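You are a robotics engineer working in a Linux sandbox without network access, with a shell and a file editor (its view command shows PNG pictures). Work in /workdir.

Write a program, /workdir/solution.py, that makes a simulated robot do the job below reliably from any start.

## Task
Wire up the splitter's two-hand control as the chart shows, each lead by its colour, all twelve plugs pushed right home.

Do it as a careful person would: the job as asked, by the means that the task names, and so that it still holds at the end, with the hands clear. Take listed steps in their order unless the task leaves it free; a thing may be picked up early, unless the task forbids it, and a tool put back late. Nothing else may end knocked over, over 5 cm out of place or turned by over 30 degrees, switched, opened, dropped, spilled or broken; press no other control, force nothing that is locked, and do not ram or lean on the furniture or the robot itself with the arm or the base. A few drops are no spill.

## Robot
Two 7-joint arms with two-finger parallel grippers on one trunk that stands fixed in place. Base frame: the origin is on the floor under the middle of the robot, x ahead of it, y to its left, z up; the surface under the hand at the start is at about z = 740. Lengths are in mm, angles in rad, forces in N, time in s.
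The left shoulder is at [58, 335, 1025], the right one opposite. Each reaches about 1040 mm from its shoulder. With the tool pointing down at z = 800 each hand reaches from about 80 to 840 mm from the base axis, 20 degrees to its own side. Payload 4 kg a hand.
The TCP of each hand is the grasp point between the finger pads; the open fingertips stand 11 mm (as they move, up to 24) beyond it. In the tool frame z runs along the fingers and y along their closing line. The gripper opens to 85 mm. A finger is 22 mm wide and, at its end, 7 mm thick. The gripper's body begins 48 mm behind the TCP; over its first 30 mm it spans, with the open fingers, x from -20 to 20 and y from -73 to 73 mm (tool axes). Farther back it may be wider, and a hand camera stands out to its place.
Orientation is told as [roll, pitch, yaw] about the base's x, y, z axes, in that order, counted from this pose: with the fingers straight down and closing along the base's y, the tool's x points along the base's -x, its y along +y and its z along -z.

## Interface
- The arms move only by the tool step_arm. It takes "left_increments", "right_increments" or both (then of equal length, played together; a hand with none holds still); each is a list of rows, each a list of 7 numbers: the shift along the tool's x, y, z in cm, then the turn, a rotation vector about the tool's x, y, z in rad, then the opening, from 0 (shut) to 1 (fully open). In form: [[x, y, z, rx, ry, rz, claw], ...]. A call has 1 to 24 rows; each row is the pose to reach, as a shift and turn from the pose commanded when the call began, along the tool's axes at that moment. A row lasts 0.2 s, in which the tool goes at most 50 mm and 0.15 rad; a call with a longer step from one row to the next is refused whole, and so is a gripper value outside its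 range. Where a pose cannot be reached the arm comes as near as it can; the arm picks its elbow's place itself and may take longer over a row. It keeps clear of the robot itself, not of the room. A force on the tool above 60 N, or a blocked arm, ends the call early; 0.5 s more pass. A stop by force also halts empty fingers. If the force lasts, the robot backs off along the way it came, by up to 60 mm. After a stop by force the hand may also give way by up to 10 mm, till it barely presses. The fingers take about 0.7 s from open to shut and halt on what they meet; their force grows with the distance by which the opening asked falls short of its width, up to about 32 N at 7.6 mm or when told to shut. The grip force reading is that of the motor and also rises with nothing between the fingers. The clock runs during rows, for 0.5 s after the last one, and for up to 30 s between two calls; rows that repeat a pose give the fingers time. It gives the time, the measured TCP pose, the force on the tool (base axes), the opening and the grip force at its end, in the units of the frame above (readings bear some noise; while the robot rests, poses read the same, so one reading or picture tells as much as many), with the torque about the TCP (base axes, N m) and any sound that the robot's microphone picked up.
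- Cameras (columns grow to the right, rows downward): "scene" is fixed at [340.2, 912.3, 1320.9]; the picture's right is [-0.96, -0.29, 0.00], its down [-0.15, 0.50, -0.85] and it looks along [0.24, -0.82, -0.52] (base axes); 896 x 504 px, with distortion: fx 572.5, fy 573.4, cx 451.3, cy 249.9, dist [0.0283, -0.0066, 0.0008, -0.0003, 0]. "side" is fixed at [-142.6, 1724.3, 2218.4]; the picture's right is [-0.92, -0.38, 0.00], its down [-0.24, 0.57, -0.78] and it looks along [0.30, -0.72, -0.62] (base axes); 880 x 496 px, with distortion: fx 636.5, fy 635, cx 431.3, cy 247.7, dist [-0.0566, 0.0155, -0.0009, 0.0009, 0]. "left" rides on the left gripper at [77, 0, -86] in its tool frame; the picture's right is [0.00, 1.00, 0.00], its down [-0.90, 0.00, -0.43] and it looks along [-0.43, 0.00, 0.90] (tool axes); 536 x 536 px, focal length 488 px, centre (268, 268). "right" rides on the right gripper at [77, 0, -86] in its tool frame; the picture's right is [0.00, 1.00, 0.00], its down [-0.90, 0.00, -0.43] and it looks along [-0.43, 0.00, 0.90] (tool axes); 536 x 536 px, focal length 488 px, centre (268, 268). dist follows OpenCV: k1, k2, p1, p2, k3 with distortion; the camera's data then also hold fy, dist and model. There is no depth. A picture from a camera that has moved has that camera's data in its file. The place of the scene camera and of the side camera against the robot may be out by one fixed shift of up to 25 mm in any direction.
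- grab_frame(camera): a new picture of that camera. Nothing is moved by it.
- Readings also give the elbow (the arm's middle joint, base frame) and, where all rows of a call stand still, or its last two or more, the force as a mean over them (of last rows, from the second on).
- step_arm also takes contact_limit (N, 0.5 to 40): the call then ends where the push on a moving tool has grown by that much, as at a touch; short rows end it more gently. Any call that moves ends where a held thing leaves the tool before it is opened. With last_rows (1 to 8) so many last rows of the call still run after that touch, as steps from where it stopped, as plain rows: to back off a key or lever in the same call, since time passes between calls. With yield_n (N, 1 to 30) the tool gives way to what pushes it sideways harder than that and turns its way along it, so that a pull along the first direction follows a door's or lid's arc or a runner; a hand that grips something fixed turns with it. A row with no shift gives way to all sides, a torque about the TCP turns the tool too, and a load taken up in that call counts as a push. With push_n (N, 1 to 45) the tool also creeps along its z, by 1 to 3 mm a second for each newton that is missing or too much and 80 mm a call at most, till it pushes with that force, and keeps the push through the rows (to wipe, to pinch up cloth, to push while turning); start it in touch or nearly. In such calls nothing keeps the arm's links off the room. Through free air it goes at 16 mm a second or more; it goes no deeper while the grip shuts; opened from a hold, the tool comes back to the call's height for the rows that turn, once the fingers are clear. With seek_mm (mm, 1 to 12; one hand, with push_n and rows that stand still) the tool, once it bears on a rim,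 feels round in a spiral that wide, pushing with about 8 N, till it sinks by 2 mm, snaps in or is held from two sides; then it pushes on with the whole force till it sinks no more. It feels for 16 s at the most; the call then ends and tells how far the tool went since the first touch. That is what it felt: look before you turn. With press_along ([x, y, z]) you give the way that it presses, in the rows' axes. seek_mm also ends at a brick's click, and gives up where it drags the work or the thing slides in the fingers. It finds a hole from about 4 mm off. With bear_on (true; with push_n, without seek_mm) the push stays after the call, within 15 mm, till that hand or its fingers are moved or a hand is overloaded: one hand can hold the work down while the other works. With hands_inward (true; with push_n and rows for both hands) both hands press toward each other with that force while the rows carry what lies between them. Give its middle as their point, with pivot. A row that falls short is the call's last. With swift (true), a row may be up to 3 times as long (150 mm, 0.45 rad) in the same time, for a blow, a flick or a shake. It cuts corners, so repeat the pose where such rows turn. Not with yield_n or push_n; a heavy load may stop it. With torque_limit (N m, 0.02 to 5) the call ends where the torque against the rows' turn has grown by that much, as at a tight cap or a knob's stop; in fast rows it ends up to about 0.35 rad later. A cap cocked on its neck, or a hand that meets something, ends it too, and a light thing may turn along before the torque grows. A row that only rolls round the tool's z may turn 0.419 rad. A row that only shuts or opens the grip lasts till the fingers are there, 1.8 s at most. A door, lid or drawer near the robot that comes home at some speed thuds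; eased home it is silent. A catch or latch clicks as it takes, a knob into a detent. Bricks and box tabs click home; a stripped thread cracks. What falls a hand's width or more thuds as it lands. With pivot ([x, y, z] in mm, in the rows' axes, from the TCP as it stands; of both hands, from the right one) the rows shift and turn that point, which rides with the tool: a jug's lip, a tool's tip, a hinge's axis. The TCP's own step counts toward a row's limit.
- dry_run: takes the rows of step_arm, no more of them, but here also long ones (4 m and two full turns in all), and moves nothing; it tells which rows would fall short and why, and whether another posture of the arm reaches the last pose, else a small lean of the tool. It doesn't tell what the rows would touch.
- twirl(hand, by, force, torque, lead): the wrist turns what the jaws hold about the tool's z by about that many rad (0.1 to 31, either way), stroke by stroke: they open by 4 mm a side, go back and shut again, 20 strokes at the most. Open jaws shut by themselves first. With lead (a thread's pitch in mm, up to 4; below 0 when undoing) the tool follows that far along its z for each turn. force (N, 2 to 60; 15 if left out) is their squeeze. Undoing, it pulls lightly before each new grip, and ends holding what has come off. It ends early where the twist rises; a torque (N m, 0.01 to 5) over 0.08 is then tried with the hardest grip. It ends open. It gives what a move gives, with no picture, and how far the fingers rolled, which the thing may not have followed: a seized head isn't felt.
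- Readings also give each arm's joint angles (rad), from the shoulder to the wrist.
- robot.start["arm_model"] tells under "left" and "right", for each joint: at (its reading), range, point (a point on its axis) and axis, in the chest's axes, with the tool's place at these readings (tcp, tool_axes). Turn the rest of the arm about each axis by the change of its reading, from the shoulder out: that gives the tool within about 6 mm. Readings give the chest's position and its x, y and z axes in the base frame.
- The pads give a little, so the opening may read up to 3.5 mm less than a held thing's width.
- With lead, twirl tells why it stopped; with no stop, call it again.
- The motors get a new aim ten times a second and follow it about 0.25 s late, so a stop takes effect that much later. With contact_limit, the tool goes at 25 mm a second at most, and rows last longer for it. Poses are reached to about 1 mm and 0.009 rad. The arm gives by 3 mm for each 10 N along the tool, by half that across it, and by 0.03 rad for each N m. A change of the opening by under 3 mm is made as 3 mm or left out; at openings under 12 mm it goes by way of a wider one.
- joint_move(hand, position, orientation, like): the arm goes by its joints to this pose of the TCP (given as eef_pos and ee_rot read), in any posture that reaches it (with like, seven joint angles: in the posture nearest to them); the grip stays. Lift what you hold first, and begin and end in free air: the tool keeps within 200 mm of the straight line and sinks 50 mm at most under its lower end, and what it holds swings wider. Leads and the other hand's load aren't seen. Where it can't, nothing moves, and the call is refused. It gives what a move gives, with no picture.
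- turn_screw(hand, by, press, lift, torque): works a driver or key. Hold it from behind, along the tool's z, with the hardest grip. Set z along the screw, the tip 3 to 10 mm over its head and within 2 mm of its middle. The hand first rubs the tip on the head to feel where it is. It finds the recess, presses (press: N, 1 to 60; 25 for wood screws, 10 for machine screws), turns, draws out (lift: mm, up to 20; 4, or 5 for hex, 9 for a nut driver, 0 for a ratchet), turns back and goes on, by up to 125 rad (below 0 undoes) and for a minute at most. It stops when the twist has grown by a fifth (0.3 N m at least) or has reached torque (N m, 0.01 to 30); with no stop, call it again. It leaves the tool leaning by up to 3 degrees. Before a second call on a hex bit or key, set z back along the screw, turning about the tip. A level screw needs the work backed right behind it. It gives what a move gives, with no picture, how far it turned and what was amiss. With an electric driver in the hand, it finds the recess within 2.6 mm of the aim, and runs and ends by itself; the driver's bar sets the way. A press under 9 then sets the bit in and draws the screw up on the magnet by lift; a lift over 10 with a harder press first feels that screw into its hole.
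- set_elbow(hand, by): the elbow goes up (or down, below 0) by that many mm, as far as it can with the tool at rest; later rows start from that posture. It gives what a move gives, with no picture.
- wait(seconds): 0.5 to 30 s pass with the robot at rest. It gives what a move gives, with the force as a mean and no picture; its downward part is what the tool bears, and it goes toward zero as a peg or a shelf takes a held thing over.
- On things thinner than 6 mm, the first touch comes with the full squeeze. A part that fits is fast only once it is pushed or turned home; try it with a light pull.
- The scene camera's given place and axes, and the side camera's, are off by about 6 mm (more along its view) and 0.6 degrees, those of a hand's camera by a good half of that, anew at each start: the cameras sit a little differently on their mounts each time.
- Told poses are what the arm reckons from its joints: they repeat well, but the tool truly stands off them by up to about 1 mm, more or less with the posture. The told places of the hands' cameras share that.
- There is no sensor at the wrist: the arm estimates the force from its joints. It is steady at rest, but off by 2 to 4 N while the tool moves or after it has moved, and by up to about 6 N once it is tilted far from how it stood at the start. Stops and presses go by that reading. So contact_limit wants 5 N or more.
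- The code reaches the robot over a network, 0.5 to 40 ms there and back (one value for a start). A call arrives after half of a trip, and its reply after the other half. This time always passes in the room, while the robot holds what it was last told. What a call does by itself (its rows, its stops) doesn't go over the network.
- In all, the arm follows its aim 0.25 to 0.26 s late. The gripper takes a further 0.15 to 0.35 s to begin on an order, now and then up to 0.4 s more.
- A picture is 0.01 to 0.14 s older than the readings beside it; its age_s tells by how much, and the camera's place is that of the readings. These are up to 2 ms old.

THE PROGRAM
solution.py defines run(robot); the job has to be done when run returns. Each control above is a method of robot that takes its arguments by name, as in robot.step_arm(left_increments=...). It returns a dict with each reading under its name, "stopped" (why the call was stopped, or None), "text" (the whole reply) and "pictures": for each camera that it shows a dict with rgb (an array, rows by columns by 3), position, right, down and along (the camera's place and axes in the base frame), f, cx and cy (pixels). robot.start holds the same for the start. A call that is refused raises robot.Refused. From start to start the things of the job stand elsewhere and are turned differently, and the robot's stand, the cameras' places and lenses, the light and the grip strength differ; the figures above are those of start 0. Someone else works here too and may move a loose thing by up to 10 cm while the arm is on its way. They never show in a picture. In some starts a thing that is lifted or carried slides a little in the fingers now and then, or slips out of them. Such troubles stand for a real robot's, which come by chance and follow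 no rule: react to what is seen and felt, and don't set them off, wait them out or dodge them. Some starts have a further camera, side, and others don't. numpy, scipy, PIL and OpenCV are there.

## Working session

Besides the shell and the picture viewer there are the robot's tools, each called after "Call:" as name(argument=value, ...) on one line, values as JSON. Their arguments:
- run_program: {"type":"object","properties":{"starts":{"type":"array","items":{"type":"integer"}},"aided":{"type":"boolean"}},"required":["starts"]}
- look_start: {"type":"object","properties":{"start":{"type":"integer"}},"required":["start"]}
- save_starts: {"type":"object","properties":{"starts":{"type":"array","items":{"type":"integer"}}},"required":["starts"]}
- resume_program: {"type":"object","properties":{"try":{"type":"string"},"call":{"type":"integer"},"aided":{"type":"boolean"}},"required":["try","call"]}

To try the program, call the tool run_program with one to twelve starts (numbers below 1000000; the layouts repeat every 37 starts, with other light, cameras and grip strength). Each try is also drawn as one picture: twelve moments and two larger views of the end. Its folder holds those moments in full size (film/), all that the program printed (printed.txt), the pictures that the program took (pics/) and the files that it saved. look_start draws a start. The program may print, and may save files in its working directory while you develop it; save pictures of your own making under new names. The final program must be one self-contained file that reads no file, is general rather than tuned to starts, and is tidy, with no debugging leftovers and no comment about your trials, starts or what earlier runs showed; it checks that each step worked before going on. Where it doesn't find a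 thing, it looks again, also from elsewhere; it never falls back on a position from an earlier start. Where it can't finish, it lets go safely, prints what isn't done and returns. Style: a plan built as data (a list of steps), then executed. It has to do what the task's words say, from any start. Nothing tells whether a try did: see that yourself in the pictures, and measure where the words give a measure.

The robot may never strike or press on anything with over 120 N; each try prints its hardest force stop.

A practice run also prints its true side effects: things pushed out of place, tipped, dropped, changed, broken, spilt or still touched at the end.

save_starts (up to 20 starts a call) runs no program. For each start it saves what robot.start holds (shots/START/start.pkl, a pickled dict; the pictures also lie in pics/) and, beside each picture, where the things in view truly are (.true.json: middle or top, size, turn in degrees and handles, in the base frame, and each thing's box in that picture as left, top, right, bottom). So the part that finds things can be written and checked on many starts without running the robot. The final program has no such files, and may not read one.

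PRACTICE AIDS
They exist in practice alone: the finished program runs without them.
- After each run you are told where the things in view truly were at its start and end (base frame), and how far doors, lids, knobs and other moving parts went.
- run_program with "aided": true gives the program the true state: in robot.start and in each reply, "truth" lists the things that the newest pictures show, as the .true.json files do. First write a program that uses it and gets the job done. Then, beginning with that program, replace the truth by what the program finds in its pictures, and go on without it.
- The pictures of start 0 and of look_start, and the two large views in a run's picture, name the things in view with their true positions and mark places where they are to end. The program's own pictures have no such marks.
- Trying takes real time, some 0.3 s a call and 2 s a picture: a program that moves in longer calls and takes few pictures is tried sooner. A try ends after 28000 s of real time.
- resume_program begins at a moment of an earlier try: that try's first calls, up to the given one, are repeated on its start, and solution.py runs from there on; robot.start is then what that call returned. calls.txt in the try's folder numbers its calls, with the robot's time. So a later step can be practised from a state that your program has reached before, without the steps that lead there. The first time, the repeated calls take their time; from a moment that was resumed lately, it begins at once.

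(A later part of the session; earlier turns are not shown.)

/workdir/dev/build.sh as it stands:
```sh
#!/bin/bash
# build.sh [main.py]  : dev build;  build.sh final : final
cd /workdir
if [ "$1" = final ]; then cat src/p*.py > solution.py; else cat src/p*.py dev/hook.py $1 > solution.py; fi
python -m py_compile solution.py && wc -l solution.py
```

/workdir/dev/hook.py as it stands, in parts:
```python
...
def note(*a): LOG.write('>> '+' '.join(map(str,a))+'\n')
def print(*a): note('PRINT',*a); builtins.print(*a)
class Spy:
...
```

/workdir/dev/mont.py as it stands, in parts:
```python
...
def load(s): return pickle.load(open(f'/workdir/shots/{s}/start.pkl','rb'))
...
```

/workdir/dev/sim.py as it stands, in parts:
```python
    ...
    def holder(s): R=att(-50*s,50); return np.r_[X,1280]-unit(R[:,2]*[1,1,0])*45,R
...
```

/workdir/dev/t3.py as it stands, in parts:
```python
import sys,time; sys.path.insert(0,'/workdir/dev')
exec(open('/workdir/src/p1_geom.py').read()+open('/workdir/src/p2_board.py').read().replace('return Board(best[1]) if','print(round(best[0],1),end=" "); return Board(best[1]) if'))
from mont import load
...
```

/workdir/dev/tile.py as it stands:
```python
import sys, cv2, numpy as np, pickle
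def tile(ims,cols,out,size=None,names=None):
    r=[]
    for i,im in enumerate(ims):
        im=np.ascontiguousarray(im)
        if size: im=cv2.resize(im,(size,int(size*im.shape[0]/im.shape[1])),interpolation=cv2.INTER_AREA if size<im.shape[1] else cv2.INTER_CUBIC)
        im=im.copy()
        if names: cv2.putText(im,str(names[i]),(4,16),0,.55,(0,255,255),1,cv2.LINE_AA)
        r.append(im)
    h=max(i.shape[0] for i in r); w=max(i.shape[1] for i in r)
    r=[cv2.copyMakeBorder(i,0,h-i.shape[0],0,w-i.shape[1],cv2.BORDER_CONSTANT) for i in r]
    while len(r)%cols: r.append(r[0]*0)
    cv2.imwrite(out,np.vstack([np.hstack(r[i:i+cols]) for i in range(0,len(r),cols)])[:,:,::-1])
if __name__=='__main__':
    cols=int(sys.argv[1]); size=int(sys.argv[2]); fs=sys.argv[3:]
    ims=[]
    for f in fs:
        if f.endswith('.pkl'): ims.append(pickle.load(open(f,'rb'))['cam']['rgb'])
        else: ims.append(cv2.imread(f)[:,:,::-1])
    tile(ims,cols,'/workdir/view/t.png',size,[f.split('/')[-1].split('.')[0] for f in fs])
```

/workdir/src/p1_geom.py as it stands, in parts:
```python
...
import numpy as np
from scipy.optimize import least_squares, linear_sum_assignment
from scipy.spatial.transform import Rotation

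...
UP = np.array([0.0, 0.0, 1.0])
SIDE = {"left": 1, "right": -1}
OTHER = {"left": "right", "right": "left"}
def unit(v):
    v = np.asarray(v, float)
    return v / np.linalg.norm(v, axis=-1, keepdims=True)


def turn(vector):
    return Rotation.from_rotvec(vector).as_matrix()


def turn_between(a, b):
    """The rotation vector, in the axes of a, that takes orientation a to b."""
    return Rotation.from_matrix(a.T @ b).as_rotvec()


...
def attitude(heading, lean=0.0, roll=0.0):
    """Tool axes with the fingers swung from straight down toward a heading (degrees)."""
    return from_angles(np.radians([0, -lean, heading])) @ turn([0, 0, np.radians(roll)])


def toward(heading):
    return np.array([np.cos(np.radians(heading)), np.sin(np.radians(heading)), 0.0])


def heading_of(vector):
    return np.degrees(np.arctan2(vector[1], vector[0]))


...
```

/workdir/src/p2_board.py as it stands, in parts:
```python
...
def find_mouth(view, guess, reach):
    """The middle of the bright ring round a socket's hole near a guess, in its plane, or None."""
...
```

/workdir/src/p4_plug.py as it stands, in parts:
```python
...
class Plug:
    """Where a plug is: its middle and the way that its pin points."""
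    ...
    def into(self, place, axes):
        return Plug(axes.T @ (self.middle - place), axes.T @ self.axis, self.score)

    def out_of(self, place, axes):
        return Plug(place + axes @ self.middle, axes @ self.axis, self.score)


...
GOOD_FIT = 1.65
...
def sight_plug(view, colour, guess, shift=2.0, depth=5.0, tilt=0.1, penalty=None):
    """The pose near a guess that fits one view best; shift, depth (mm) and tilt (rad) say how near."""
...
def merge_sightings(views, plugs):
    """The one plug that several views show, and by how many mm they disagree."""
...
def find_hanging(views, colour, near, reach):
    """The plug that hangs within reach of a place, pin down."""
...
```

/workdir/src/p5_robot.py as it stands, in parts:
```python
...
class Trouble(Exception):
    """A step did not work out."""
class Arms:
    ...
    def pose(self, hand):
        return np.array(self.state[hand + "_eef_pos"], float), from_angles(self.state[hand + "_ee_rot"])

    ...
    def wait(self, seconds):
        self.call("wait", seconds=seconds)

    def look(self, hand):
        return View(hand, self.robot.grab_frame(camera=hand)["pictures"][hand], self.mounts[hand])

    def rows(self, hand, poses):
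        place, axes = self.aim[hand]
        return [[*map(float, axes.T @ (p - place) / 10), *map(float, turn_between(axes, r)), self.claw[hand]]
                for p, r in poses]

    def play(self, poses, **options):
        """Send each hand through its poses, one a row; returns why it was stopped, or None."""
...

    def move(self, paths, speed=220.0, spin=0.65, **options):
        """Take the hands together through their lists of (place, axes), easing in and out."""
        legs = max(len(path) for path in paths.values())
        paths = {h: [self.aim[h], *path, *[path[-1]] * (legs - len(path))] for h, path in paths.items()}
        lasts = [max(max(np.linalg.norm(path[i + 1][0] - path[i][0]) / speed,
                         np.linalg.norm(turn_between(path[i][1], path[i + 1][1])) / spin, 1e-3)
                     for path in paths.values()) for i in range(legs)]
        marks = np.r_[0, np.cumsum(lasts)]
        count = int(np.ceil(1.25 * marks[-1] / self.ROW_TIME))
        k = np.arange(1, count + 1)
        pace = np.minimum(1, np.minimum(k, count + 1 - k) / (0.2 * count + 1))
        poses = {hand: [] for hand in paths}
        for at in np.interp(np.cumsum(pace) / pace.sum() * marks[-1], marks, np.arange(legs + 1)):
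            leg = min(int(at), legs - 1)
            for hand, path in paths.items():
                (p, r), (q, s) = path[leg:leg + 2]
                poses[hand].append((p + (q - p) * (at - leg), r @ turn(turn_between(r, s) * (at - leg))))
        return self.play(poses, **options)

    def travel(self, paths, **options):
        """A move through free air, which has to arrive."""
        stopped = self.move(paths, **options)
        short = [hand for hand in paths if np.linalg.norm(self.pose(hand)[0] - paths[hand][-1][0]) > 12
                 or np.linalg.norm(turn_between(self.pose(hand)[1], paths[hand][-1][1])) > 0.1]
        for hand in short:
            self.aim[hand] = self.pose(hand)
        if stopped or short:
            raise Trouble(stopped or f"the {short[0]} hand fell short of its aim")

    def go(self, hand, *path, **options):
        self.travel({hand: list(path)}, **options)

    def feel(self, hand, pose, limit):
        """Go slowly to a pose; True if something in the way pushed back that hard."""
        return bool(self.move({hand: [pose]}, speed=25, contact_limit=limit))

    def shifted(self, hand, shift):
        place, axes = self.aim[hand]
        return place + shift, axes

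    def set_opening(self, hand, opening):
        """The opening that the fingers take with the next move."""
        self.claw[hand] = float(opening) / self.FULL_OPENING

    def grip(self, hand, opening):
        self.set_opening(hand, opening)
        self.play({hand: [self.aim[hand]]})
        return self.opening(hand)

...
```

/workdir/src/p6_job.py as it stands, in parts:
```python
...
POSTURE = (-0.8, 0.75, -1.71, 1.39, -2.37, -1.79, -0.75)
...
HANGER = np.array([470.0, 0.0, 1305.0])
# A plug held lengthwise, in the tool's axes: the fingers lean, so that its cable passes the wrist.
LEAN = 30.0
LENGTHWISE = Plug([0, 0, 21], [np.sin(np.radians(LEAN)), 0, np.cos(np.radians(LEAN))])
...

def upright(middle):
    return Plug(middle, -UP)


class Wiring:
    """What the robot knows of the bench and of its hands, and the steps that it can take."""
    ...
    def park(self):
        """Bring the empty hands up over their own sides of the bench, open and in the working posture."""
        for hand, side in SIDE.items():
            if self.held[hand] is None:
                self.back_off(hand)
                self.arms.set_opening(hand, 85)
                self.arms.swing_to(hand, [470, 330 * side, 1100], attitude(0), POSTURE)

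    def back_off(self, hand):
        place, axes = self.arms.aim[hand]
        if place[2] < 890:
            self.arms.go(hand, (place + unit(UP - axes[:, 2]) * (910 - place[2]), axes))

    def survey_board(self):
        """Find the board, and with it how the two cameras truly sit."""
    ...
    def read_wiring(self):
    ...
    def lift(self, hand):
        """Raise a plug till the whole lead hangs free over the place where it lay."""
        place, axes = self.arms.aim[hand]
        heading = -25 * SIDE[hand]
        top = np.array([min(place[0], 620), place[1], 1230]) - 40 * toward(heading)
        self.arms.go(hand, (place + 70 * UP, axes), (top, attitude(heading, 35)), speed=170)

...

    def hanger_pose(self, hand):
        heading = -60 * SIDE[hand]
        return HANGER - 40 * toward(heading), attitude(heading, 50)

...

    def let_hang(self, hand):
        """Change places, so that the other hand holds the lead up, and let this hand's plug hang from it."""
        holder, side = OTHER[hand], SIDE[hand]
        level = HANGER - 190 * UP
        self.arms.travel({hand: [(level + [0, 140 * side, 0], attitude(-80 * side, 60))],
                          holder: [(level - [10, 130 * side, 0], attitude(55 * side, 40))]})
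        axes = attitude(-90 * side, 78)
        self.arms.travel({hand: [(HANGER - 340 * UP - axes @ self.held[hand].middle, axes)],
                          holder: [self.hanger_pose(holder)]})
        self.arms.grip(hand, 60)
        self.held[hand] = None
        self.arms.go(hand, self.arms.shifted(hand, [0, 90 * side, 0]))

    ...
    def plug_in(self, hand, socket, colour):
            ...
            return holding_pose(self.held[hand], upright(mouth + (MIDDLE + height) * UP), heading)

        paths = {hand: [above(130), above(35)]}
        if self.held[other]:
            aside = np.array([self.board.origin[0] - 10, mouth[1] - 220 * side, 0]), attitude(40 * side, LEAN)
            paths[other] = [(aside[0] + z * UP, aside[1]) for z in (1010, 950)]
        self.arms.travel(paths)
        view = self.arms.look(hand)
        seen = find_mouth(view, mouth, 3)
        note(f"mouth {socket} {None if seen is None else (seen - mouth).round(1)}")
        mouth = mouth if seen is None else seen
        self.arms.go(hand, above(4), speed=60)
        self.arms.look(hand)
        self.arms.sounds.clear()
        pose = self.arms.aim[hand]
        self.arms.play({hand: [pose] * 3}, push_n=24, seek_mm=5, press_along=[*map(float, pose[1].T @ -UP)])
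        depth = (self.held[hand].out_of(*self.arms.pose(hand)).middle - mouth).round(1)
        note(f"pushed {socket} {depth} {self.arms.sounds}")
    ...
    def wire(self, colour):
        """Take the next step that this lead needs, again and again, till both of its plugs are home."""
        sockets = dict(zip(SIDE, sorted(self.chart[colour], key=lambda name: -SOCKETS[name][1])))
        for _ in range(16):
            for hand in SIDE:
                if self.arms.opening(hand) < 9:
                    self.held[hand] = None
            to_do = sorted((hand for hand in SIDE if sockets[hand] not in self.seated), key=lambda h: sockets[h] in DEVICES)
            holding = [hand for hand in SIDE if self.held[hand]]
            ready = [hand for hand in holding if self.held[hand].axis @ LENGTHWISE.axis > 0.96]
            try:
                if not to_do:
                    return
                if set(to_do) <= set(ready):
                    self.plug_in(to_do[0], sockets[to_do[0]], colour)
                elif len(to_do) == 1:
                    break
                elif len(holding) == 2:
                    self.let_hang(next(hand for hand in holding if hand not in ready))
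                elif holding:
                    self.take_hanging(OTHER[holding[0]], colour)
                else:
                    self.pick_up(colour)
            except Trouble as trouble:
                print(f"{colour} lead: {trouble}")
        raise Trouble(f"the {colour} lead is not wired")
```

```bash
cd /workdir; cut -c1-200 runs/011_start0/log.txt | grep -v still_view | head -110
```

```text
#1 park/swing_to t=17/9 l [470,330,1100] F[1,-2,-1] op85.1 j[-0.8,0.7,-1.7,1.4,-2.4,-1.8,-0.7]  
#2 park/swing_to t=29/16 r [470,-330,1100] F[1,0,-1] op85.1 j[-0.8,0.7,-1.7,1.4,-2.4,-1.8,-0.7]  
#3 survey_board/look_from t=31/17 l [470,160,1059] F[1,-1,0] op85.1 j[-0.3,0.7,-1.5,1.4,-2.4,-1.7,-1.0] | r [470,-160,1059] F[0,0,0] op85.1 j[-0.3,0.7,-1.5,1.4,-2.4,-1.6,-1.0]  
#4 pic left survey_board/look_from 
#5 pic right survey_board/look_from 
#6 survey_board/look_from t=33/19 l [549,190,939] F[0,0,0] op85.1 j[-0.5,0.8,-1.4,1.8,-2.0,-1.1,-1.1] | r [550,-90,939] F[0,-2,-1] op85.1 j[-0.2,0.8,-1.3,1.7,-2.0,-1.1,-1.2]  
#7 pic left survey_board/look_from 
#8 pic right survey_board/look_from 
#9 survey_board/look_from t=35/22 l [588,181,903] F[1,0,1] op85.1 j[-0.6,1.1,-1.5,1.6,-2.0,-1.2,-0.1] | r [590,-80,905] F[-1,0,-1] op85.1 j[-0.3,1.1,-1.5,1.5,-2.0,-1.1,-0.2]  
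#10 pic left survey_board/look_from 
#11 pic right survey_board/look_from 
#12 read_wiring/look_from t=38/25 l [553,180,1159] F[1,2,-3] op85.1 j[-0.8,0.6,-1.8,1.7,-2.1,-1.1,-0.9] | r [554,-80,1160] F[4,-2,-1] op85.1 j[-0.4,0.5,-1.6,1.6,-2.0,-1.2,-1.0]  
#13 pic left read_wiring/look_from 
#14 pic right read_wiring/look_from 
>> [583.62  50.6  739.15   0.  ] {'red': ('STOP', 'D'), 'orange': ('RIGHT HAND', 'E'), 'yellow': ('LEFT HAND', 'B'), 'green': ('VALVE', 'A'), 'blue': ('MOTOR', 'F'), 'white': ('RAM LIMIT', 'C')} {'lef
        2.22378769e-03,  7.47327242e-03]), 'right': array([-3.13270870e+00, -1.65206395e+00,  2.19399805e+00, -3.26447955e-03,
        5.36137244e-03,  2.17031004e-03])}
#15 pick_up/park/swing_to t=40/28 l [470,330,1100] F[1,-1,1] op85.1 j[-0.8,0.7,-1.7,1.4,-2.4,-1.8,-0.7]  
#16 pick_up/park/swing_to t=43/29 r [470,-330,1100] F[1,-1,0] op85.1 j[-0.8,0.7,-1.7,1.4,-2.4,-1.8,-0.7]  
#17 pick_up/spot_lead/look_from t=43/30 l [470,330,1100] F[1,-1,0] op85.1 j[-0.8,0.7,-1.7,1.4,-2.4,-1.8,-0.7] | r [470,-330,1100] F[1,0,0] op85.1 j[-0.8,0.7,-1.7,1.4,-2.4,-1.8,-0.7]  
#18 pic left pick_up/spot_lead/look_from [630,337,747]y-123t90 [612,308,747]y-123t90
#19 pic right pick_up/spot_lead/look_from [630,337,747]y-123t90 [612,308,747]y-123t90
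#20 pick_up t=47/34 l [645,355,896] F[-1,-1,1] op85.1 j[-0.5,1.2,-1.5,1.2,-2.0,-1.6,-0.0]  
#21 pic left pick_up [630,337,747]y-123t90 [612,308,747]y-123t90
#22 pick_up t=49/36 l [633,337,844] F[0,1,-1] op28.1 j[-0.5,1.2,-1.4,1.3,-1.9,-1.5,-0.1]  
#23 pic left pick_up [630,337,747]y-123t90 [612,308,747]y-123t90
#24 pick_up t=50/37 l [633,337,788] F[1,0,1] op28.1 j[-0.5,1.3,-1.4,1.3,-1.9,-1.4,-0.2]  
#25 pick_up/feel t=52/38 l [632,336,766] F[1,0,0] op28.1 j[-0.5,1.4,-1.3,1.3,-1.8,-1.4,-0.2]  
#26 pick_up/grip t=53/39 l [632,336,766] F[1,-1,0] op14.4 j[-0.5,1.4,-1.3,1.3,-1.8,-1.4,-0.2]  
#27 pick_up/lift t=57/47 l [584,354,1230] F[1,1,-1] op14.4 j[-1.0,0.8,-2.0,1.3,-2.2,-1.5,-0.2]  
#28 take_hanging t=61/53 l [450,35,1306] F[1,3,0] op14.4 j[-0.7,0.7,-2.2,1.4,-2.3,-1.2,-0.2] | r [456,-164,991] F[1,0,0] op60.3 j[-0.7,1.3,-2.0,1.8,-2.1,-1.4,0.2]  
#29 take_hanging/wait t=64/59   
#51 take_hanging t=79/85 r [368,-87,983] F[1,-2,-1] op60.3 j[-0.7,0.4,-1.7,2.2,-2.2,-0.6,-0.9]  
#52 pic right take_hanging [456,23,1291]y-150t40 [498,-30,923]y57t18
>> hanging [497.2 -29.9 923.7] [-0.19 -0.2  -0.96] 1.68 0.2
#53 take_hanging t=80/88 r [462,-84,951] F[0,0,-2] op60.3 j[-0.4,0.8,-1.4,1.8,-2.3,-1.1,-0.3]  
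#54 pic right take_hanging [456,23,1291]y-150t40 [498,-30,923]y57t18
>> hanging [497.3 -30.2 923.4] [-0.19 -0.21 -0.96] 1.68 0.5
#55 take_hanging t=82/91 r [497,-34,943] F[0,0,0] op60.3 j[-0.2,0.9,-1.3,1.6,-2.2,-1.1,-0.3]  
#56 pic right take_hanging [456,23,1291]y-150t40 [516,-6,923]y62t19
#57 take_hanging/grip t=84/94 r [496,-35,943] F[0,-1,0] op0.0 j[-0.2,0.9,-1.3,1.6,-2.2,-1.1,-0.3]  
#58 pic right take_hanging [456,23,1291]y-150t40 [516,-2,923]y63t16
#59 take_hanging/grip t=85/97 r [496,-35,943] F[0,-1,0] op60.3 j[-0.2,0.9,-1.3,1.6,-2.2,-1.1,-0.3]  
#60 take_hanging t=86/99 r [450,-100,944] F[0,0,-1] op60.3 j[-0.4,0.8,-1.5,1.8,-2.2,-1.1,-0.4]  
>> PRINT white lead: the fingers missed the hanging plug
#61 take_hanging t=88/102 l [450,35,1306] F[3,1,1] op14.4 j[-0.7,0.7,-2.2,1.4,-2.3,-1.2,-0.2] | r [457,-165,991] F[0,-1,-1] op60.3 j[-0.8,1.1,-1.8,1.8,-2.3,-1.2,0.4]  
#62 take_hanging/wait t=92/107   
#82 take_hanging t=105/130 r [368,-86,983] F[2,-2,-1] op60.3 j[-0.8,0.3,-1.6,2.2,-2.3,-0.5,-0.8]  
#83 pic right take_hanging [456,23,1291]y-150t40 [498,-28,923]y58t17
>> hanging [497.1 -28.2 923.5] [-0.19 -0.19 -0.96] 1.70 0.4
#84 take_hanging t=107/133 r [462,-82,951] F[-1,-2,-1] op60.3 j[-0.4,0.8,-1.4,1.8,-2.3,-1.0,-0.3]  
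#85 pic right take_hanging [456,23,1291]y-150t40 [498,-28,923]y58t17
>> hanging [497.4 -28.7 923.6] [-0.18 -0.19 -0.97] 1.70 0.9
#86 take_hanging t=108/136 r [497,-33,943] F[0,0,-2] op60.3 j[-0.2,0.8,-1.3,1.6,-2.3,-1.1,-0.3]  
#87 pic right take_hanging [456,23,1291]y-150t40 [513,-8,924]y62t20
#88 take_hanging/grip t=110/140 r [496,-33,943] F[1,0,-1] op0.0 j[-0.2,0.8,-1.3,1.6,-2.3,-1.0,-0.3]  
#89 pic right take_hanging [456,23,1291]y-150t40 [512,-6,924]y62t19
#90 take_hanging/grip t=112/143 r [496,-33,943] F[1,0,-2] op60.3 j[-0.2,0.8,-1.3,1.6,-2.3,-1.0,-0.3]  
#91 take_hanging t=113/145 r [450,-99,943] F[1,1,0] op60.3 j[-0.4,0.7,-1.4,1.9,-2.3,-1.0,-0.3]  
>> PRINT white lead: the fingers missed the hanging plug
#92 take_hanging t=115/148 l [450,35,1306] F[1,3,0] op14.4 j[-0.7,0.7,-2.2,1.4,-2.3,-1.2,-0.2] | r [456,-164,991] F[0,0,-1] op60.3 j[-0.8,1.0,-1.8,1.8,-2.3,-1.1,0.4]  
#93 take_hanging/wait t=118/153   
#113 take_hanging t=131/173 r [368,-86,983] F[1,-1,-1] op60.3 j[-0.8,0.3,-1.6,2.2,-2.4,-0.5,-0.7]  
#114 pic right take_hanging [456,23,1291]y-150t40 [496,-30,923]y57t18
>> hanging [495.3 -29.9 924. ] [-0.2  -0.22 -0.96] 1.68 0.4
#115 take_hanging t=133/176 r [460,-83,951] F[0,-1,0] op60.3 j[-0.3,0.7,-1.3,1.8,-2.4,-1.0,-0.2]  
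#116 pic right take_hanging [456,23,1291]y-150t40 [496,-30,923]y57t18
>> hanging [495.4 -30.6 923.9] [-0.19 -0.21 -0.96] 1.67 1.1
#117 take_hanging t=135/179 r [495,-34,944] F[0,-1,-1] op60.3 j[-0.1,0.8,-1.2,1.6,-2.3,-1.1,-0.3]  
#118 pic right take_hanging [456,23,1291]y-150t40 [513,-4,923]y63t19
#119 take_hanging/grip t=136/182 r [495,-34,944] F[0,-1,-2] op0.0 j[-0.1,0.8,-1.2,1.6,-2.3,-1.1,-0.3]  
#120 pic right take_hanging [456,23,1291]y-150t40 [516,0,923]y62t15
#121 take_hanging/grip t=138/185 r [495,-34,944] F[0,-1,-1] op59.9 j[-0.1,0.8,-1.2,1.6,-2.3,-1.1,-0.3]  
#122 take_hanging t=139/187 r [448,-100,944] F[1,-1,0] op59.9 j[-0.4,0.7,-1.3,1.8,-2.4,-1.0,-0.2]  
>> PRINT white lead: the fingers missed the hanging plug
#123 take_hanging t=141/190 l [450,35,1306] F[2,1,0] op14.4 j[-0.7,0.7,-2.2,1.4,-2.3,-1.2,-0.2] | r [456,-165,991] F[0,-1,-2] op59.9 j[-0.8,1.0,-1.7,1.8,-2.4,-1.1,0.5]  
#124 take_hanging/wait t=145/195   
#134 take_hanging t=152/205 r [368,-86,982] F[2,-1,-2] op59.9 j[-0.8,0.2,-1.6,2.2,-2.5,-0.4,-0.6]  
#135 pic right take_hanging [456,23,1291]y-150t41 [498,-28,923]y58t17
>> hanging [497.  -28.3 923.5] [-0.2  -0.22 -0.95] 1.69 0.2
#136 take_hanging t=154/209 r [462,-81,950] F[0,0,-1] op59.9 j[-0.3,0.7,-1.3,1.7,-2.4,-1.0,-0.2]  
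#137 pic right take_hanging [456,23,1291]y-150t41 [498,-28,923]y58t17
>> hanging [496.8 -28.8 923.6] [-0.2  -0.22 -0.96] 1.69 0.5
#138 take_hanging t=156/212 r [496,-33,943] F[0,-1,-1] op59.9 j[-0.1,0.8,-1.2,1.6,-2.4,-1.1,-0.2]  
#139 pic right take_hanging [456,23,1291]y-150t41 [519,-2,923]y62t17
#140 take_hanging/grip t=157/215 r [496,-33,943] F[0,-1,0] op0.0 j[-0.1,0.8,-1.2,1.6,-2.4,-1.1,-0.2]  
#141 pic right take_hanging [456,23,1291]y-150t41 [518,-2,923]y63t17
#142 take_hanging/grip t=159/218 r [496,-33,943] F[0,-2,-1] op59.9 j[-0.1,0.8,-1.2,1.6,-2.4,-1.1,-0.2]  
#143 take_hanging t=160/220 r [450,-99,944] F[1,0,-1] op59.9 j[-0.4,0.7,-1.3,1.8,-2.4,-1.0,-0.2]  
>> PRINT white lead: the fingers missed the hanging plug
#144 take_hanging t=161/224 l [450,35,1306] F[2,1,0] op14.4 j[-0.7,0.7,-2.2,1.4,-2.3,-1.2,-0.2] | r [456,-164,991] F[1,0,-1] op59.9 j[-0.8,1.0,-1.7,1.8,-2.4,-1.0,0.5]  
#145 take_hanging/wait t=165/231   
#163 take_hanging t=177/250 r [367,-86,983] F[2,-1,-1] op59.9 j[-0.8,0.2,-1.6,2.2,-2.6,-0.4,-0.5]  
#164 pic right take_hanging [456,23,1291]y-150t41 [496,-30,923]y57t18
>> hanging [495.2 -29.8 923.6] [-0.2  -0.22 -0.95] 1.65 0.3
#165 take_hanging t=179/254 r [460,-83,950] F[-1,-1,-2] op59.9 j[-0.3,0.7,-1.2,1.8,-2.5,-1.0,-0.2]  
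#166 pic right take_hanging [456,23,1291]y-150t41 [496,-30,923]y57t18
>> hanging [495.1 -30.3 923.6] [-0.2  -0.22 -0.96] 1.65 0.6
#167 take_hanging t=181/257 r [494,-34,942] F[0,0,-1] op59.9 j[-0.1,0.8,-1.1,1.6,-2.4,-1.0,-0.2]  
#168 pic right take_hanging [456,23,1291]y-150t41 [515,-2,923]y62t17
#169 take_hanging/grip t=183/261 r [495,-35,943] F[0,0,0] op0.0 j[-0.1,0.8,-1.1,1.6,-2.4,-1.0,-0.2]  
#170 pic right take_hanging [456,23,1291]y-150t41 [514,-4,924]y62t18
#171 take_hanging/grip t=184/263 r [495,-35,943] F[0,0,-1] op60.3 j[-0.1,0.8,-1.1,1.6,-2.4,-1.0,-0.2]  
#172 take_hanging t=185/265 r [448,-100,943] F[2,1,-1] op60.3 j[-0.4,0.6,-1.2,1.8,-2.5,-0.9,-0.2]  
>> PRINT white lead: the fingers missed the hanging plug
#173 take_hanging t=187/268 l [450,35,1306] F[0,1,-1] op14.4 j[-0.7,0.7,-2.2,1.4,-2.3,-1.2,-0.2] | r [456,-164,991] F[0,0,-1] op60.3 j[-0.8,0.9,-1.7,1.8,-2.5,-1.0,0.6]  
#174 take_hanging/wait t=190/273   
#190 take_hanging t=201/292 r [368,-86,983] F[1,-2,-1] op60.3 j[-0.8,0.2,-1.6,2.2,-2.7,-0.4,-0.4]  
#191 pic right take_hanging [456,23,1291]y-150t41 [497,-28,922]y58t17
>> hanging [496.5 -28.5 923.3] [-0.19 -0.23 -0.95] 1.63 0.4
```

```bash
cd /workdir && python - <<'E'
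import cv2,pickle,sys
sys.path.insert(0,'dev')
from tile import tile
d=pickle.load(open('shots/0/start.pkl','rb'))
sc=d['pictures']['scene']['rgb']
ims=[cv2.resize(sc[0:200,400:600],(536,536),interpolation=cv2.INTER_CUBIC)]+[pickle.load(open(f'runs/011_start0/p{n:04d}_right.pkl','rb'))['cam']['rgb'] for n in (50,52,54,56)]
import glob
f=sorted(glob.glob('runs/011_start0/film/*'))[5]; im=cv2.imread(f)[:,:,::-1]; print(f,im.shape); ims.append(cv2.resize(im[0:300,350:650],(536,536)))
tile(ims,3,'view/t.png',450)
E
```

```text
runs/011_start0/film/05_141s.png (400, 640, 3)
```

View /workdir/view/t.png

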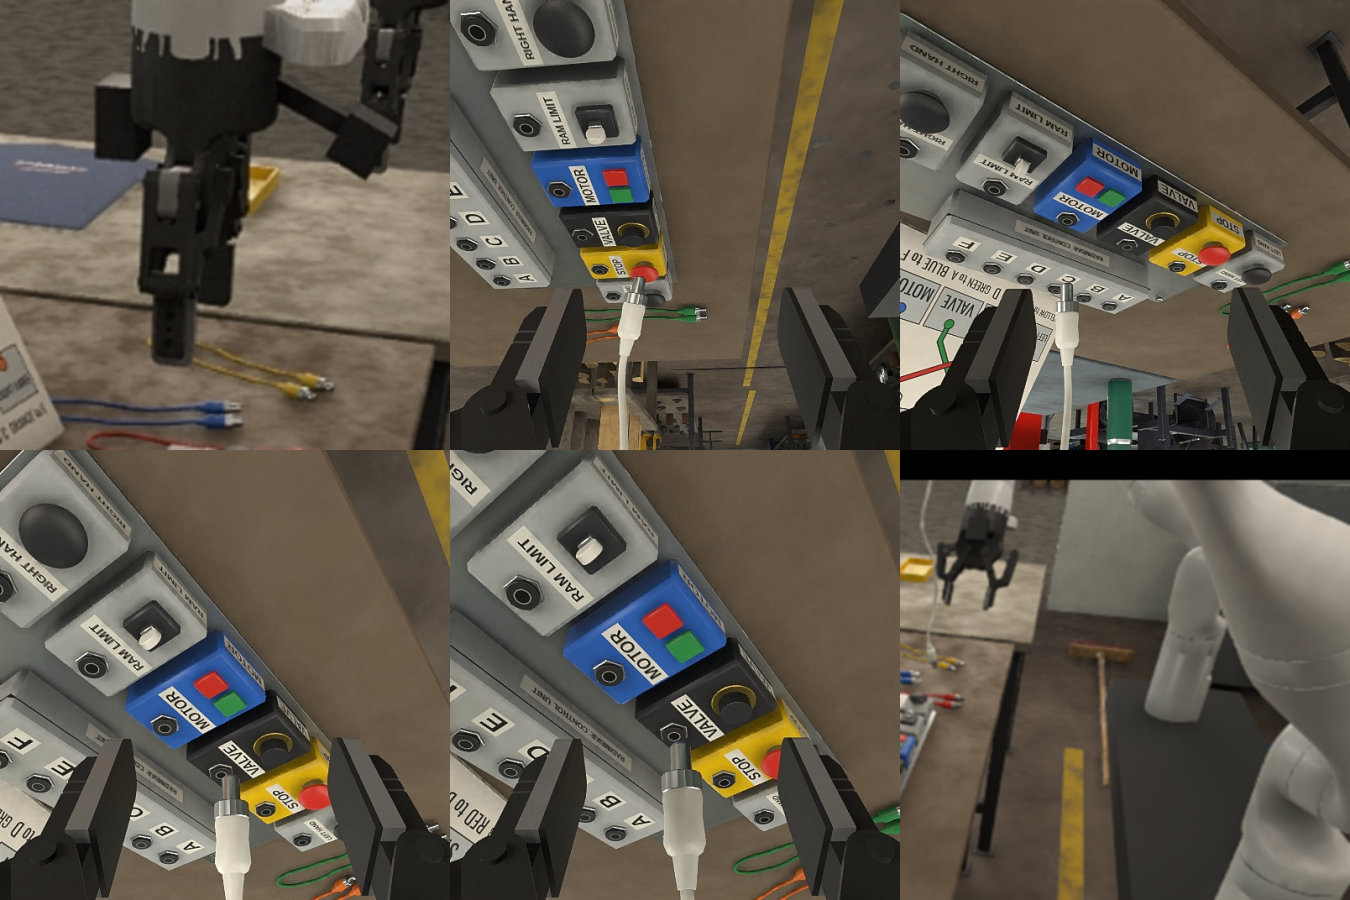

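```bash
cd /workdir
sed -n '/^#29 /,/^#51 /p' runs/011_start0/log.txt | grep pic | sed 's/.*t40//' | tr '\n' ' '; echo; sed -n '/^#62 /,/^#82 /p' runs/011_start0/log.txt | grep pic | sed 's/.*t40//' | tr '\n' ' '; head -3 runs/011_start0/calls.txt | cut -c1-300
```

```text
 [477,-22,924]y57t19  [477,-24,923]y57t19  [479,-28,923]y57t20  [481,-31,923]y56t20  [491,-31,923]y57t19  [495,-31,923]y57t18  [496,-31,923]y57t18  [497,-30,923]y57t18  [498,-30,923]y57t18  [498,-30,923]y57t18  [498,-30,923]y57t18 
 [510,-12,923]y60t14  [509,-14,923]y60t15  [509,-16,923]y59t15  [502,-24,923]y58t17  [499,-28,923]y58t17  [498,-28,923]y58t17  [498,-28,923]y58t17  [498,-28,923]y58t17  [498,-28,923]y58t17  [498,-28,923]y58t17 1 17.1 s joint_move
2 29.3 s joint_move
3 30.8 s step_arm
```

```bash
cd /workdir && python - <<'E'
s=open('src/p5_robot.py').read()
a=s.index('    def move(self, paths'); b=s.index('    def travel(')
s=s[:a]+'''    def move(self, paths, speed=240.0, spin=0.7, ease=3, **options):
        """Take the hands together through their lists of (place, axes), evened out over that many rows."""
        legs = max(len(path) for path in paths.values())
        paths = {h: [self.aim[h], *path, *[path[-1]] * (legs - len(path))] for h, path in paths.items()}
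        lasts = [max(max(np.linalg.norm(path[i + 1][0] - path[i][0]) / speed,
                         np.linalg.norm(turn_between(path[i][1], path[i + 1][1])) / spin, 1e-3)
                     for path in paths.values()) for i in range(legs)]
        marks = np.r_[0, np.cumsum(lasts)]
        count = int(np.ceil(marks[-1] / self.ROW_TIME))
        times = np.clip(np.arange(2 - ease, count + ease) / count, 0, 1) * marks[-1]
        poses = {}
        for hand, path in paths.items():
            places = make_interp_spline(marks, [place for place, _ in path], k=1)(times)
            turns = Slerp(marks, Rotation.from_matrix([axes for _, axes in path]))(times)
            poses[hand] = [(places[i:i + ease].mean(0), turns[i:i + ease].mean().as_matrix())
                           for i in range(count + ease - 1)]
        return self.play(poses, **options)

'''+s[b:]
s=s.replace("speed=25, contact_limit=limit","speed=25, ease=1, contact_limit=limit")
open('src/p5_robot.py','w').write(s)
s=open('src/p1_geom.py').read()
s=s.replace("from scipy.optimize","from scipy.interpolate import make_interp_spline\nfrom scipy.optimize").replace("import Rotation","import Rotation, Slerp")
open('src/p1_geom.py','w').write(s)

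s=open('src/p4_plug.py').read()
s+='''

def sight_held(view, colour, hand_pose, guess, along, aside, tilt):
    """The plug between shut fingers, in the tool's axes; along, aside (mm) and tilt (rad) are the guess's doubts."""
    place, axes = hand_pose
    normal = np.cross([0, 1, 0], guess.axis)

    def penalty(middles, ways):
        off, ways = (middles - place) @ axes - guess.middle, ways @ axes
        return 0.02 * ((off @ guess.axis / along) ** 2 + (off @ normal / aside) ** 2 + (off[:, 1] / 1.0) ** 2
                       + (ways @ normal / tilt) ** 2 + (ways[:, 1] / 0.02) ** 2)

    plug = sight_plug(view, colour, guess.out_of(place, axes), 2.0, aside, tilt, penalty).into(place, axes)
    return Plug(plug.middle * [1, 0, 1], plug.axis * [1, 0, 1], plug.score)
'''
open('src/p4_plug.py','w').write(s)

s=open('src/p6_job.py').read()
a=s.index('# A plug held lengthwise'); b=s.index('def upright(')
s=s[:a]+'''# The rows that a hanging lead needs for one swing; a move evened out over as many leaves it still.
SWING = 6
# A plug is held lengthwise with the fingers at a slant to it (degrees), so that its cable passes the wrist.
LEAN, LEAST_SLANT, MOST_SLANT = 34.0, 27.0, 39.0
# How far the middle of a plug that is home stands above the socket's mouth.
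SEATED = 11.7


def lengthwise(slant):
    """A plug held lengthwise, in the tool's axes."""
    return Plug([0, 0, 21], [np.sin(np.radians(slant)), 0, np.cos(np.radians(slant))])


def slant_of(held):
    return np.degrees(np.arctan2(held.axis[0], held.axis[2]))


def holding_pose(held, target, heading):
    """The pose of a hand that puts the plug which it holds in the target's place."""
    axes = attitude(heading, slant_of(held))
    bend = np.cross(axes @ held.axis, target.axis)
    axes = turn(unit(bend + 1e-12) * np.arctan2(np.linalg.norm(bend), axes @ held.axis @ target.axis)) @ axes
    return target.middle - axes @ held.middle, axes


def way_in(hand, plug, holder_heading):
    """Headings for the hand and for the holder at which the hanging plug's pin doesn't point at the hand."""
    side, tilt = SIDE[hand], np.degrees(np.arccos(-plug.axis[2]))

    def cost(headings):
        heading, held_at = headings
        facing = -tilt * np.cos(np.radians(heading_of(plug.axis) + held_at - holder_heading - heading))
        return (max(facing - 2, 0) ** 2 + ((abs(heading) - 60) / 25) ** 2 + ((abs(held_at) - 60) / 25) ** 2
                + 8 * (held_at != holder_heading))

    return min(product(-side * np.arange(35, 116, 5), side * np.arange(30, 106, 15)), key=cost)


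'''+s[b:]
a=s.index('    def hanger_pose('); b=s.index('    def let_hang(')
s=s[:a]+'''    def hanger_pose(self, heading):
        return HANGER - 50 * toward(heading), attitude(heading, 55)

    def still_view(self, hand):
        """A view taken once nothing swings in it any more."""
        view = self.arms.look(hand)
        for _ in range(8):
            self.arms.wait(1.3)
            view, before = self.arms.look(hand), view
            if (np.abs(cv2.GaussianBlur(view.rgb - before.rgb, (0, 0), 2.5)).max(-1) > 0.08).sum() < 80:
                break
        return view

    def watch_hanging(self, hand, colour, holder_heading):
        """Hold the lead up with the other hand and look at its free plug from two sides."""
        near = HANGER - 375 * UP
        poses = [(near - distance * toward(heading) + height * UP, attitude(heading, 45))
                 for heading, distance, height in ((-95 * SIDE[hand], 130, 75), (-45 * SIDE[hand], 120, 70))]
        self.arms.travel({OTHER[hand]: [self.hanger_pose(holder_heading)], hand: [poses[0]]}, ease=SWING)
        self.arms.wait(1.5)
        views = [self.still_view(hand)]
        self.arms.go(hand, poses[1])
        views.append(self.arms.look(hand))
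        plug, miss = find_hanging(views, colour, near, (66, 66, 54))
        note(f"hanging {plug.middle.round(1)} {plug.axis.round(2)} {plug.score:.2f} {miss:.1f}")
        if plug.score < GOOD_FIT - 0.35 or miss > 4:
            raise Trouble("no plug hangs from the lead")
        return plug, views

    def take_hanging(self, hand, colour):
        """Take the free plug lengthwise while the other hand holds the lead up."""
        self.back_off(hand)
        self.arms.set_opening(hand, 60)
        wanted = 60 * SIDE[hand]
        for _ in range(3):
            holder_heading = wanted
            plug, views = self.watch_hanging(hand, colour, holder_heading)
            heading, wanted = way_in(hand, plug, holder_heading)
            if wanted == holder_heading:
                break
        grasp = lengthwise(np.clip(LEAN - np.degrees(plug.axis @ toward(heading)), LEAST_SLANT, MOST_SLANT))
        place, axes = holding_pose(grasp, plug, heading)
        self.arms.go(hand, (place - 110 * toward(heading) + 30 * UP, axes), (place - 50 * toward(heading), axes))
        views.append(self.arms.look(hand))
        plug, miss = merge_sightings(views, [sight_plug(view, colour, plug, shift=1, depth=3) for view in views])
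        note(f"hanging {plug.middle.round(1)} {plug.axis.round(2)} {plug.score:.2f} {miss:.1f} h{heading} s{slant_of(grasp):.0f}")
        self.arms.go(hand, holding_pose(grasp, plug, heading), speed=70)
        self.arms.look(hand)
        if not 13 < self.arms.grip(hand, 0) < 15.8:
            self.arms.grip(hand, 60)
            self.arms.go(hand, self.arms.shifted(hand, -80 * toward(heading)))
            raise Trouble("the fingers missed the hanging plug")
        self.held[hand] = sight_held(self.arms.look(hand), colour, self.arms.pose(hand), grasp, 1.2, 4, 0.03)
        note(f"held {self.held[hand].middle.round(1)} {slant_of(self.held[hand]):.1f} {self.held[hand].score:.2f}")

'''+s[b:]
s=s.replace("holder: [self.hanger_pose(holder)]})\n        self.arms.grip","holder: [self.hanger_pose(60 * side)]})\n        self.arms.grip")
s=s.replace("if self.held[hand].axis @ LENGTHWISE.axis > 0.96]","if 20 < slant_of(self.held[hand]) < 44]")
s=s.replace("(top, attitude(heading, 35)), speed=170)","(top, attitude(heading, 35)), speed=170, ease=SWING)")
s=s.replace('''        seen = find_mouth(view, mouth, 3)
''','''        again = sight_held(view, colour, self.arms.pose(hand), self.held[hand], 3, 4, 0.06)
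        note(f"again {again.middle.round(1)} {slant_of(again):.1f} {again.score:.2f}")
        seen = find_mouth(view, mouth, 3)
''')
s=s.replace("for _ in range(16):","for _ in range(9):")
open('src/p6_job.py','w').write(s)
E
cat > dev/m_one.py <<'E'

def run(robot):
    spy=Spy(robot); w=Wiring(spy); spy.job=w
    w.park(); w.survey_board(); w.read_wiring(); note(w.board.pose.round(2))
    for c in ('white','red'):
        spy.colour=c; w.wire(c)
    w.park()
E
dev/build.sh dev/m_one.py
```

```text
927 solution.py
```

Call:
run_program(starts=[0,3], aided=true)

```text
start 0: the program crashed; ended at 195 s after 126 calls; force stops 0; side effects: none; picture: runs/012_start0/film.png
truly, at the start (base frame, mm): green lead middle [605.0, 405.0, 743.0]; green plug middle [479.0, 420.0, 747.0], turned -89.0 degrees; green plug middle [479.0, 386.0, 747.0], turned -89.0 degrees; yellow lead middle [621.0, -466.0, 743.0]; yellow plug middle [514.0, -397.0, 747.0], turned -116.0 degrees; yellow plug middle [499.0, -427.0, 747.0], turned -116.0 degrees; white lead middle [740.0, 292.0, 743.0]; white plug middle [630.0, 337.0, 747.0], turned -123.0 degrees; white plug middle [612.0, 308.0, 747.0], turned -123.0 degrees; red lead middle [602.0, -226.0, 743.0]; red plug middle [476.0, -212.0, 747.0], turned -89.0 degrees; red plug middle [476.0, -246.0, 747.0], turned -89.0 degrees; orange lead middle [725.0, 529.0, 743.0]; orange plug middle [604.0, 487.0, 747.0], turned -64.0 degrees; orange plug middle [620.0, 457.0, 747.0], turned -64.0 degrees; blue lead middle [706.0, -290.0, 743.0]
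truly, at the end (base frame, mm): green lead middle [605.0, 405.0, 743.0]; green plug middle [479.0, 420.0, 747.0], turned -89.0 degrees; green plug middle [479.0, 386.0, 747.0], turned -89.0 degrees; yellow lead middle [621.0, -466.0, 743.0]; yellow plug middle [514.0, -397.0, 747.0], turned -116.0 degrees; yellow plug middle [499.0, -427.0, 747.0], turned -116.0 degrees; white lead middle [682.0, -33.0, 825.0]; white plug middle [699.0, 71.0, 812.0], turned 169.0 degrees; white plug middle [582.0, -67.0, 796.0], turned 23.0 degrees; red lead middle [602.0, -226.0, 743.0]; red plug middle [476.0, -212.0, 747.0], turned -89.0 degrees; red plug middle [476.0, -246.0, 747.0], turned -89.0 degrees; orange lead middle [725.0, 529.0, 743.0]; orange plug middle [604.0, 487.0, 747.0], turned -64.0 degrees; orange plug middle [620.0, 457.0, 747.0], turned -64.0 degrees; blue lead middle [706.0, -290.0, 743.0]
white lead: no plug hangs from the lead
white lead: no plug hangs from the lead
white lead: the plug did not go home
Traceback (most recent call last):
  File "solution.py", line 926, in run
    spy.colour=c; w.wire(c)
                  ~~~~~~^^^
  File "solution.py", line 895, in wire
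    raise Trouble(f"the {colour} lead is not wired")
<run_path>.Trouble: the white lead is not wired

start 3: the program crashed; ended at 193 s after 100 calls; force stops 0; side effects: hc white a is still touched; hc white b is still touched; picture: runs/012_start3/film.png
truly, at the start (base frame, mm): green lead middle [559.0, 343.0, 744.0]; green plug middle [437.0, 364.0, 747.0], turned -89.0 degrees; green plug middle [428.0, 331.0, 747.0], turned -92.0 degrees; yellow lead middle [623.0, -478.0, 743.0]; yellow plug middle [510.0, -418.0, 747.0], turned -110.0 degrees; yellow plug middle [498.0, -450.0, 747.0], turned -110.0 degrees; white lead middle [519.0, 274.0, 743.0]; white plug middle [396.0, 233.0, 747.0], turned -57.0 degrees; white plug middle [415.0, 205.0, 747.0], turned -57.0 degrees; red lead middle [496.0, -271.0, 744.0]; red plug middle [397.0, -190.0, 747.0], turned -116.0 degrees; red plug middle [382.0, -220.0, 747.0], turned -116.0 degrees; orange lead middle [557.0, 392.0, 744.0]; orange plug middle [437.0, 438.0, 747.0], turned -104.0 degrees; orange plug middle [432.0, 405.0, 747.0], turned -102.0 degrees; blue lead middle [549.0, -407.0, 743.0]
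truly, at the end (base frame, mm): green lead middle [559.0, 343.0, 744.0]; green plug middle [437.0, 364.0, 747.0], turned -89.0 degrees; green plug middle [428.0, 331.0, 747.0], turned -92.0 degrees; yellow lead middle [623.0, -478.0, 743.0]; yellow plug middle [510.0, -418.0, 747.0], turned -110.0 degrees; yellow plug middle [498.0, -450.0, 747.0], turned -110.0 degrees; white lead middle [624.0, -125.0, 894.0]; white plug middle [651.0, 25.0, 861.0], turned 176.0 degrees; white plug middle [532.0, -190.0, 931.0], turned -14.0 degrees; red lead middle [496.0, -271.0, 744.0]; red plug middle [397.0, -190.0, 747.0], turned -116.0 degrees; red plug middle [382.0, -220.0, 747.0], turned -116.0 degrees; orange lead middle [557.0, 392.0, 744.0]; orange plug middle [437.0, 438.0, 747.0], turned -104.0 degrees; orange plug middle [432.0, 405.0, 747.0], turned -102.0 degrees; blue lead middle [549.0, -407.0, 743.0]
white lead: no plug hangs from the lead
white lead: the plug did not go home
white lead: the plug did not go home
white lead: the plug did not go home
white lead: the plug did not go home
Traceback (most recent call last):
  File "solution.py", line 926, in run
    spy.colour=c; w.wire(c)
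                  ~~~~~~^^^
  File "solution.py", line 895, in wire
    raise Trouble(f"the {colour} lead is not wired")
<run_path>.Trouble: the white lead is not wired
```

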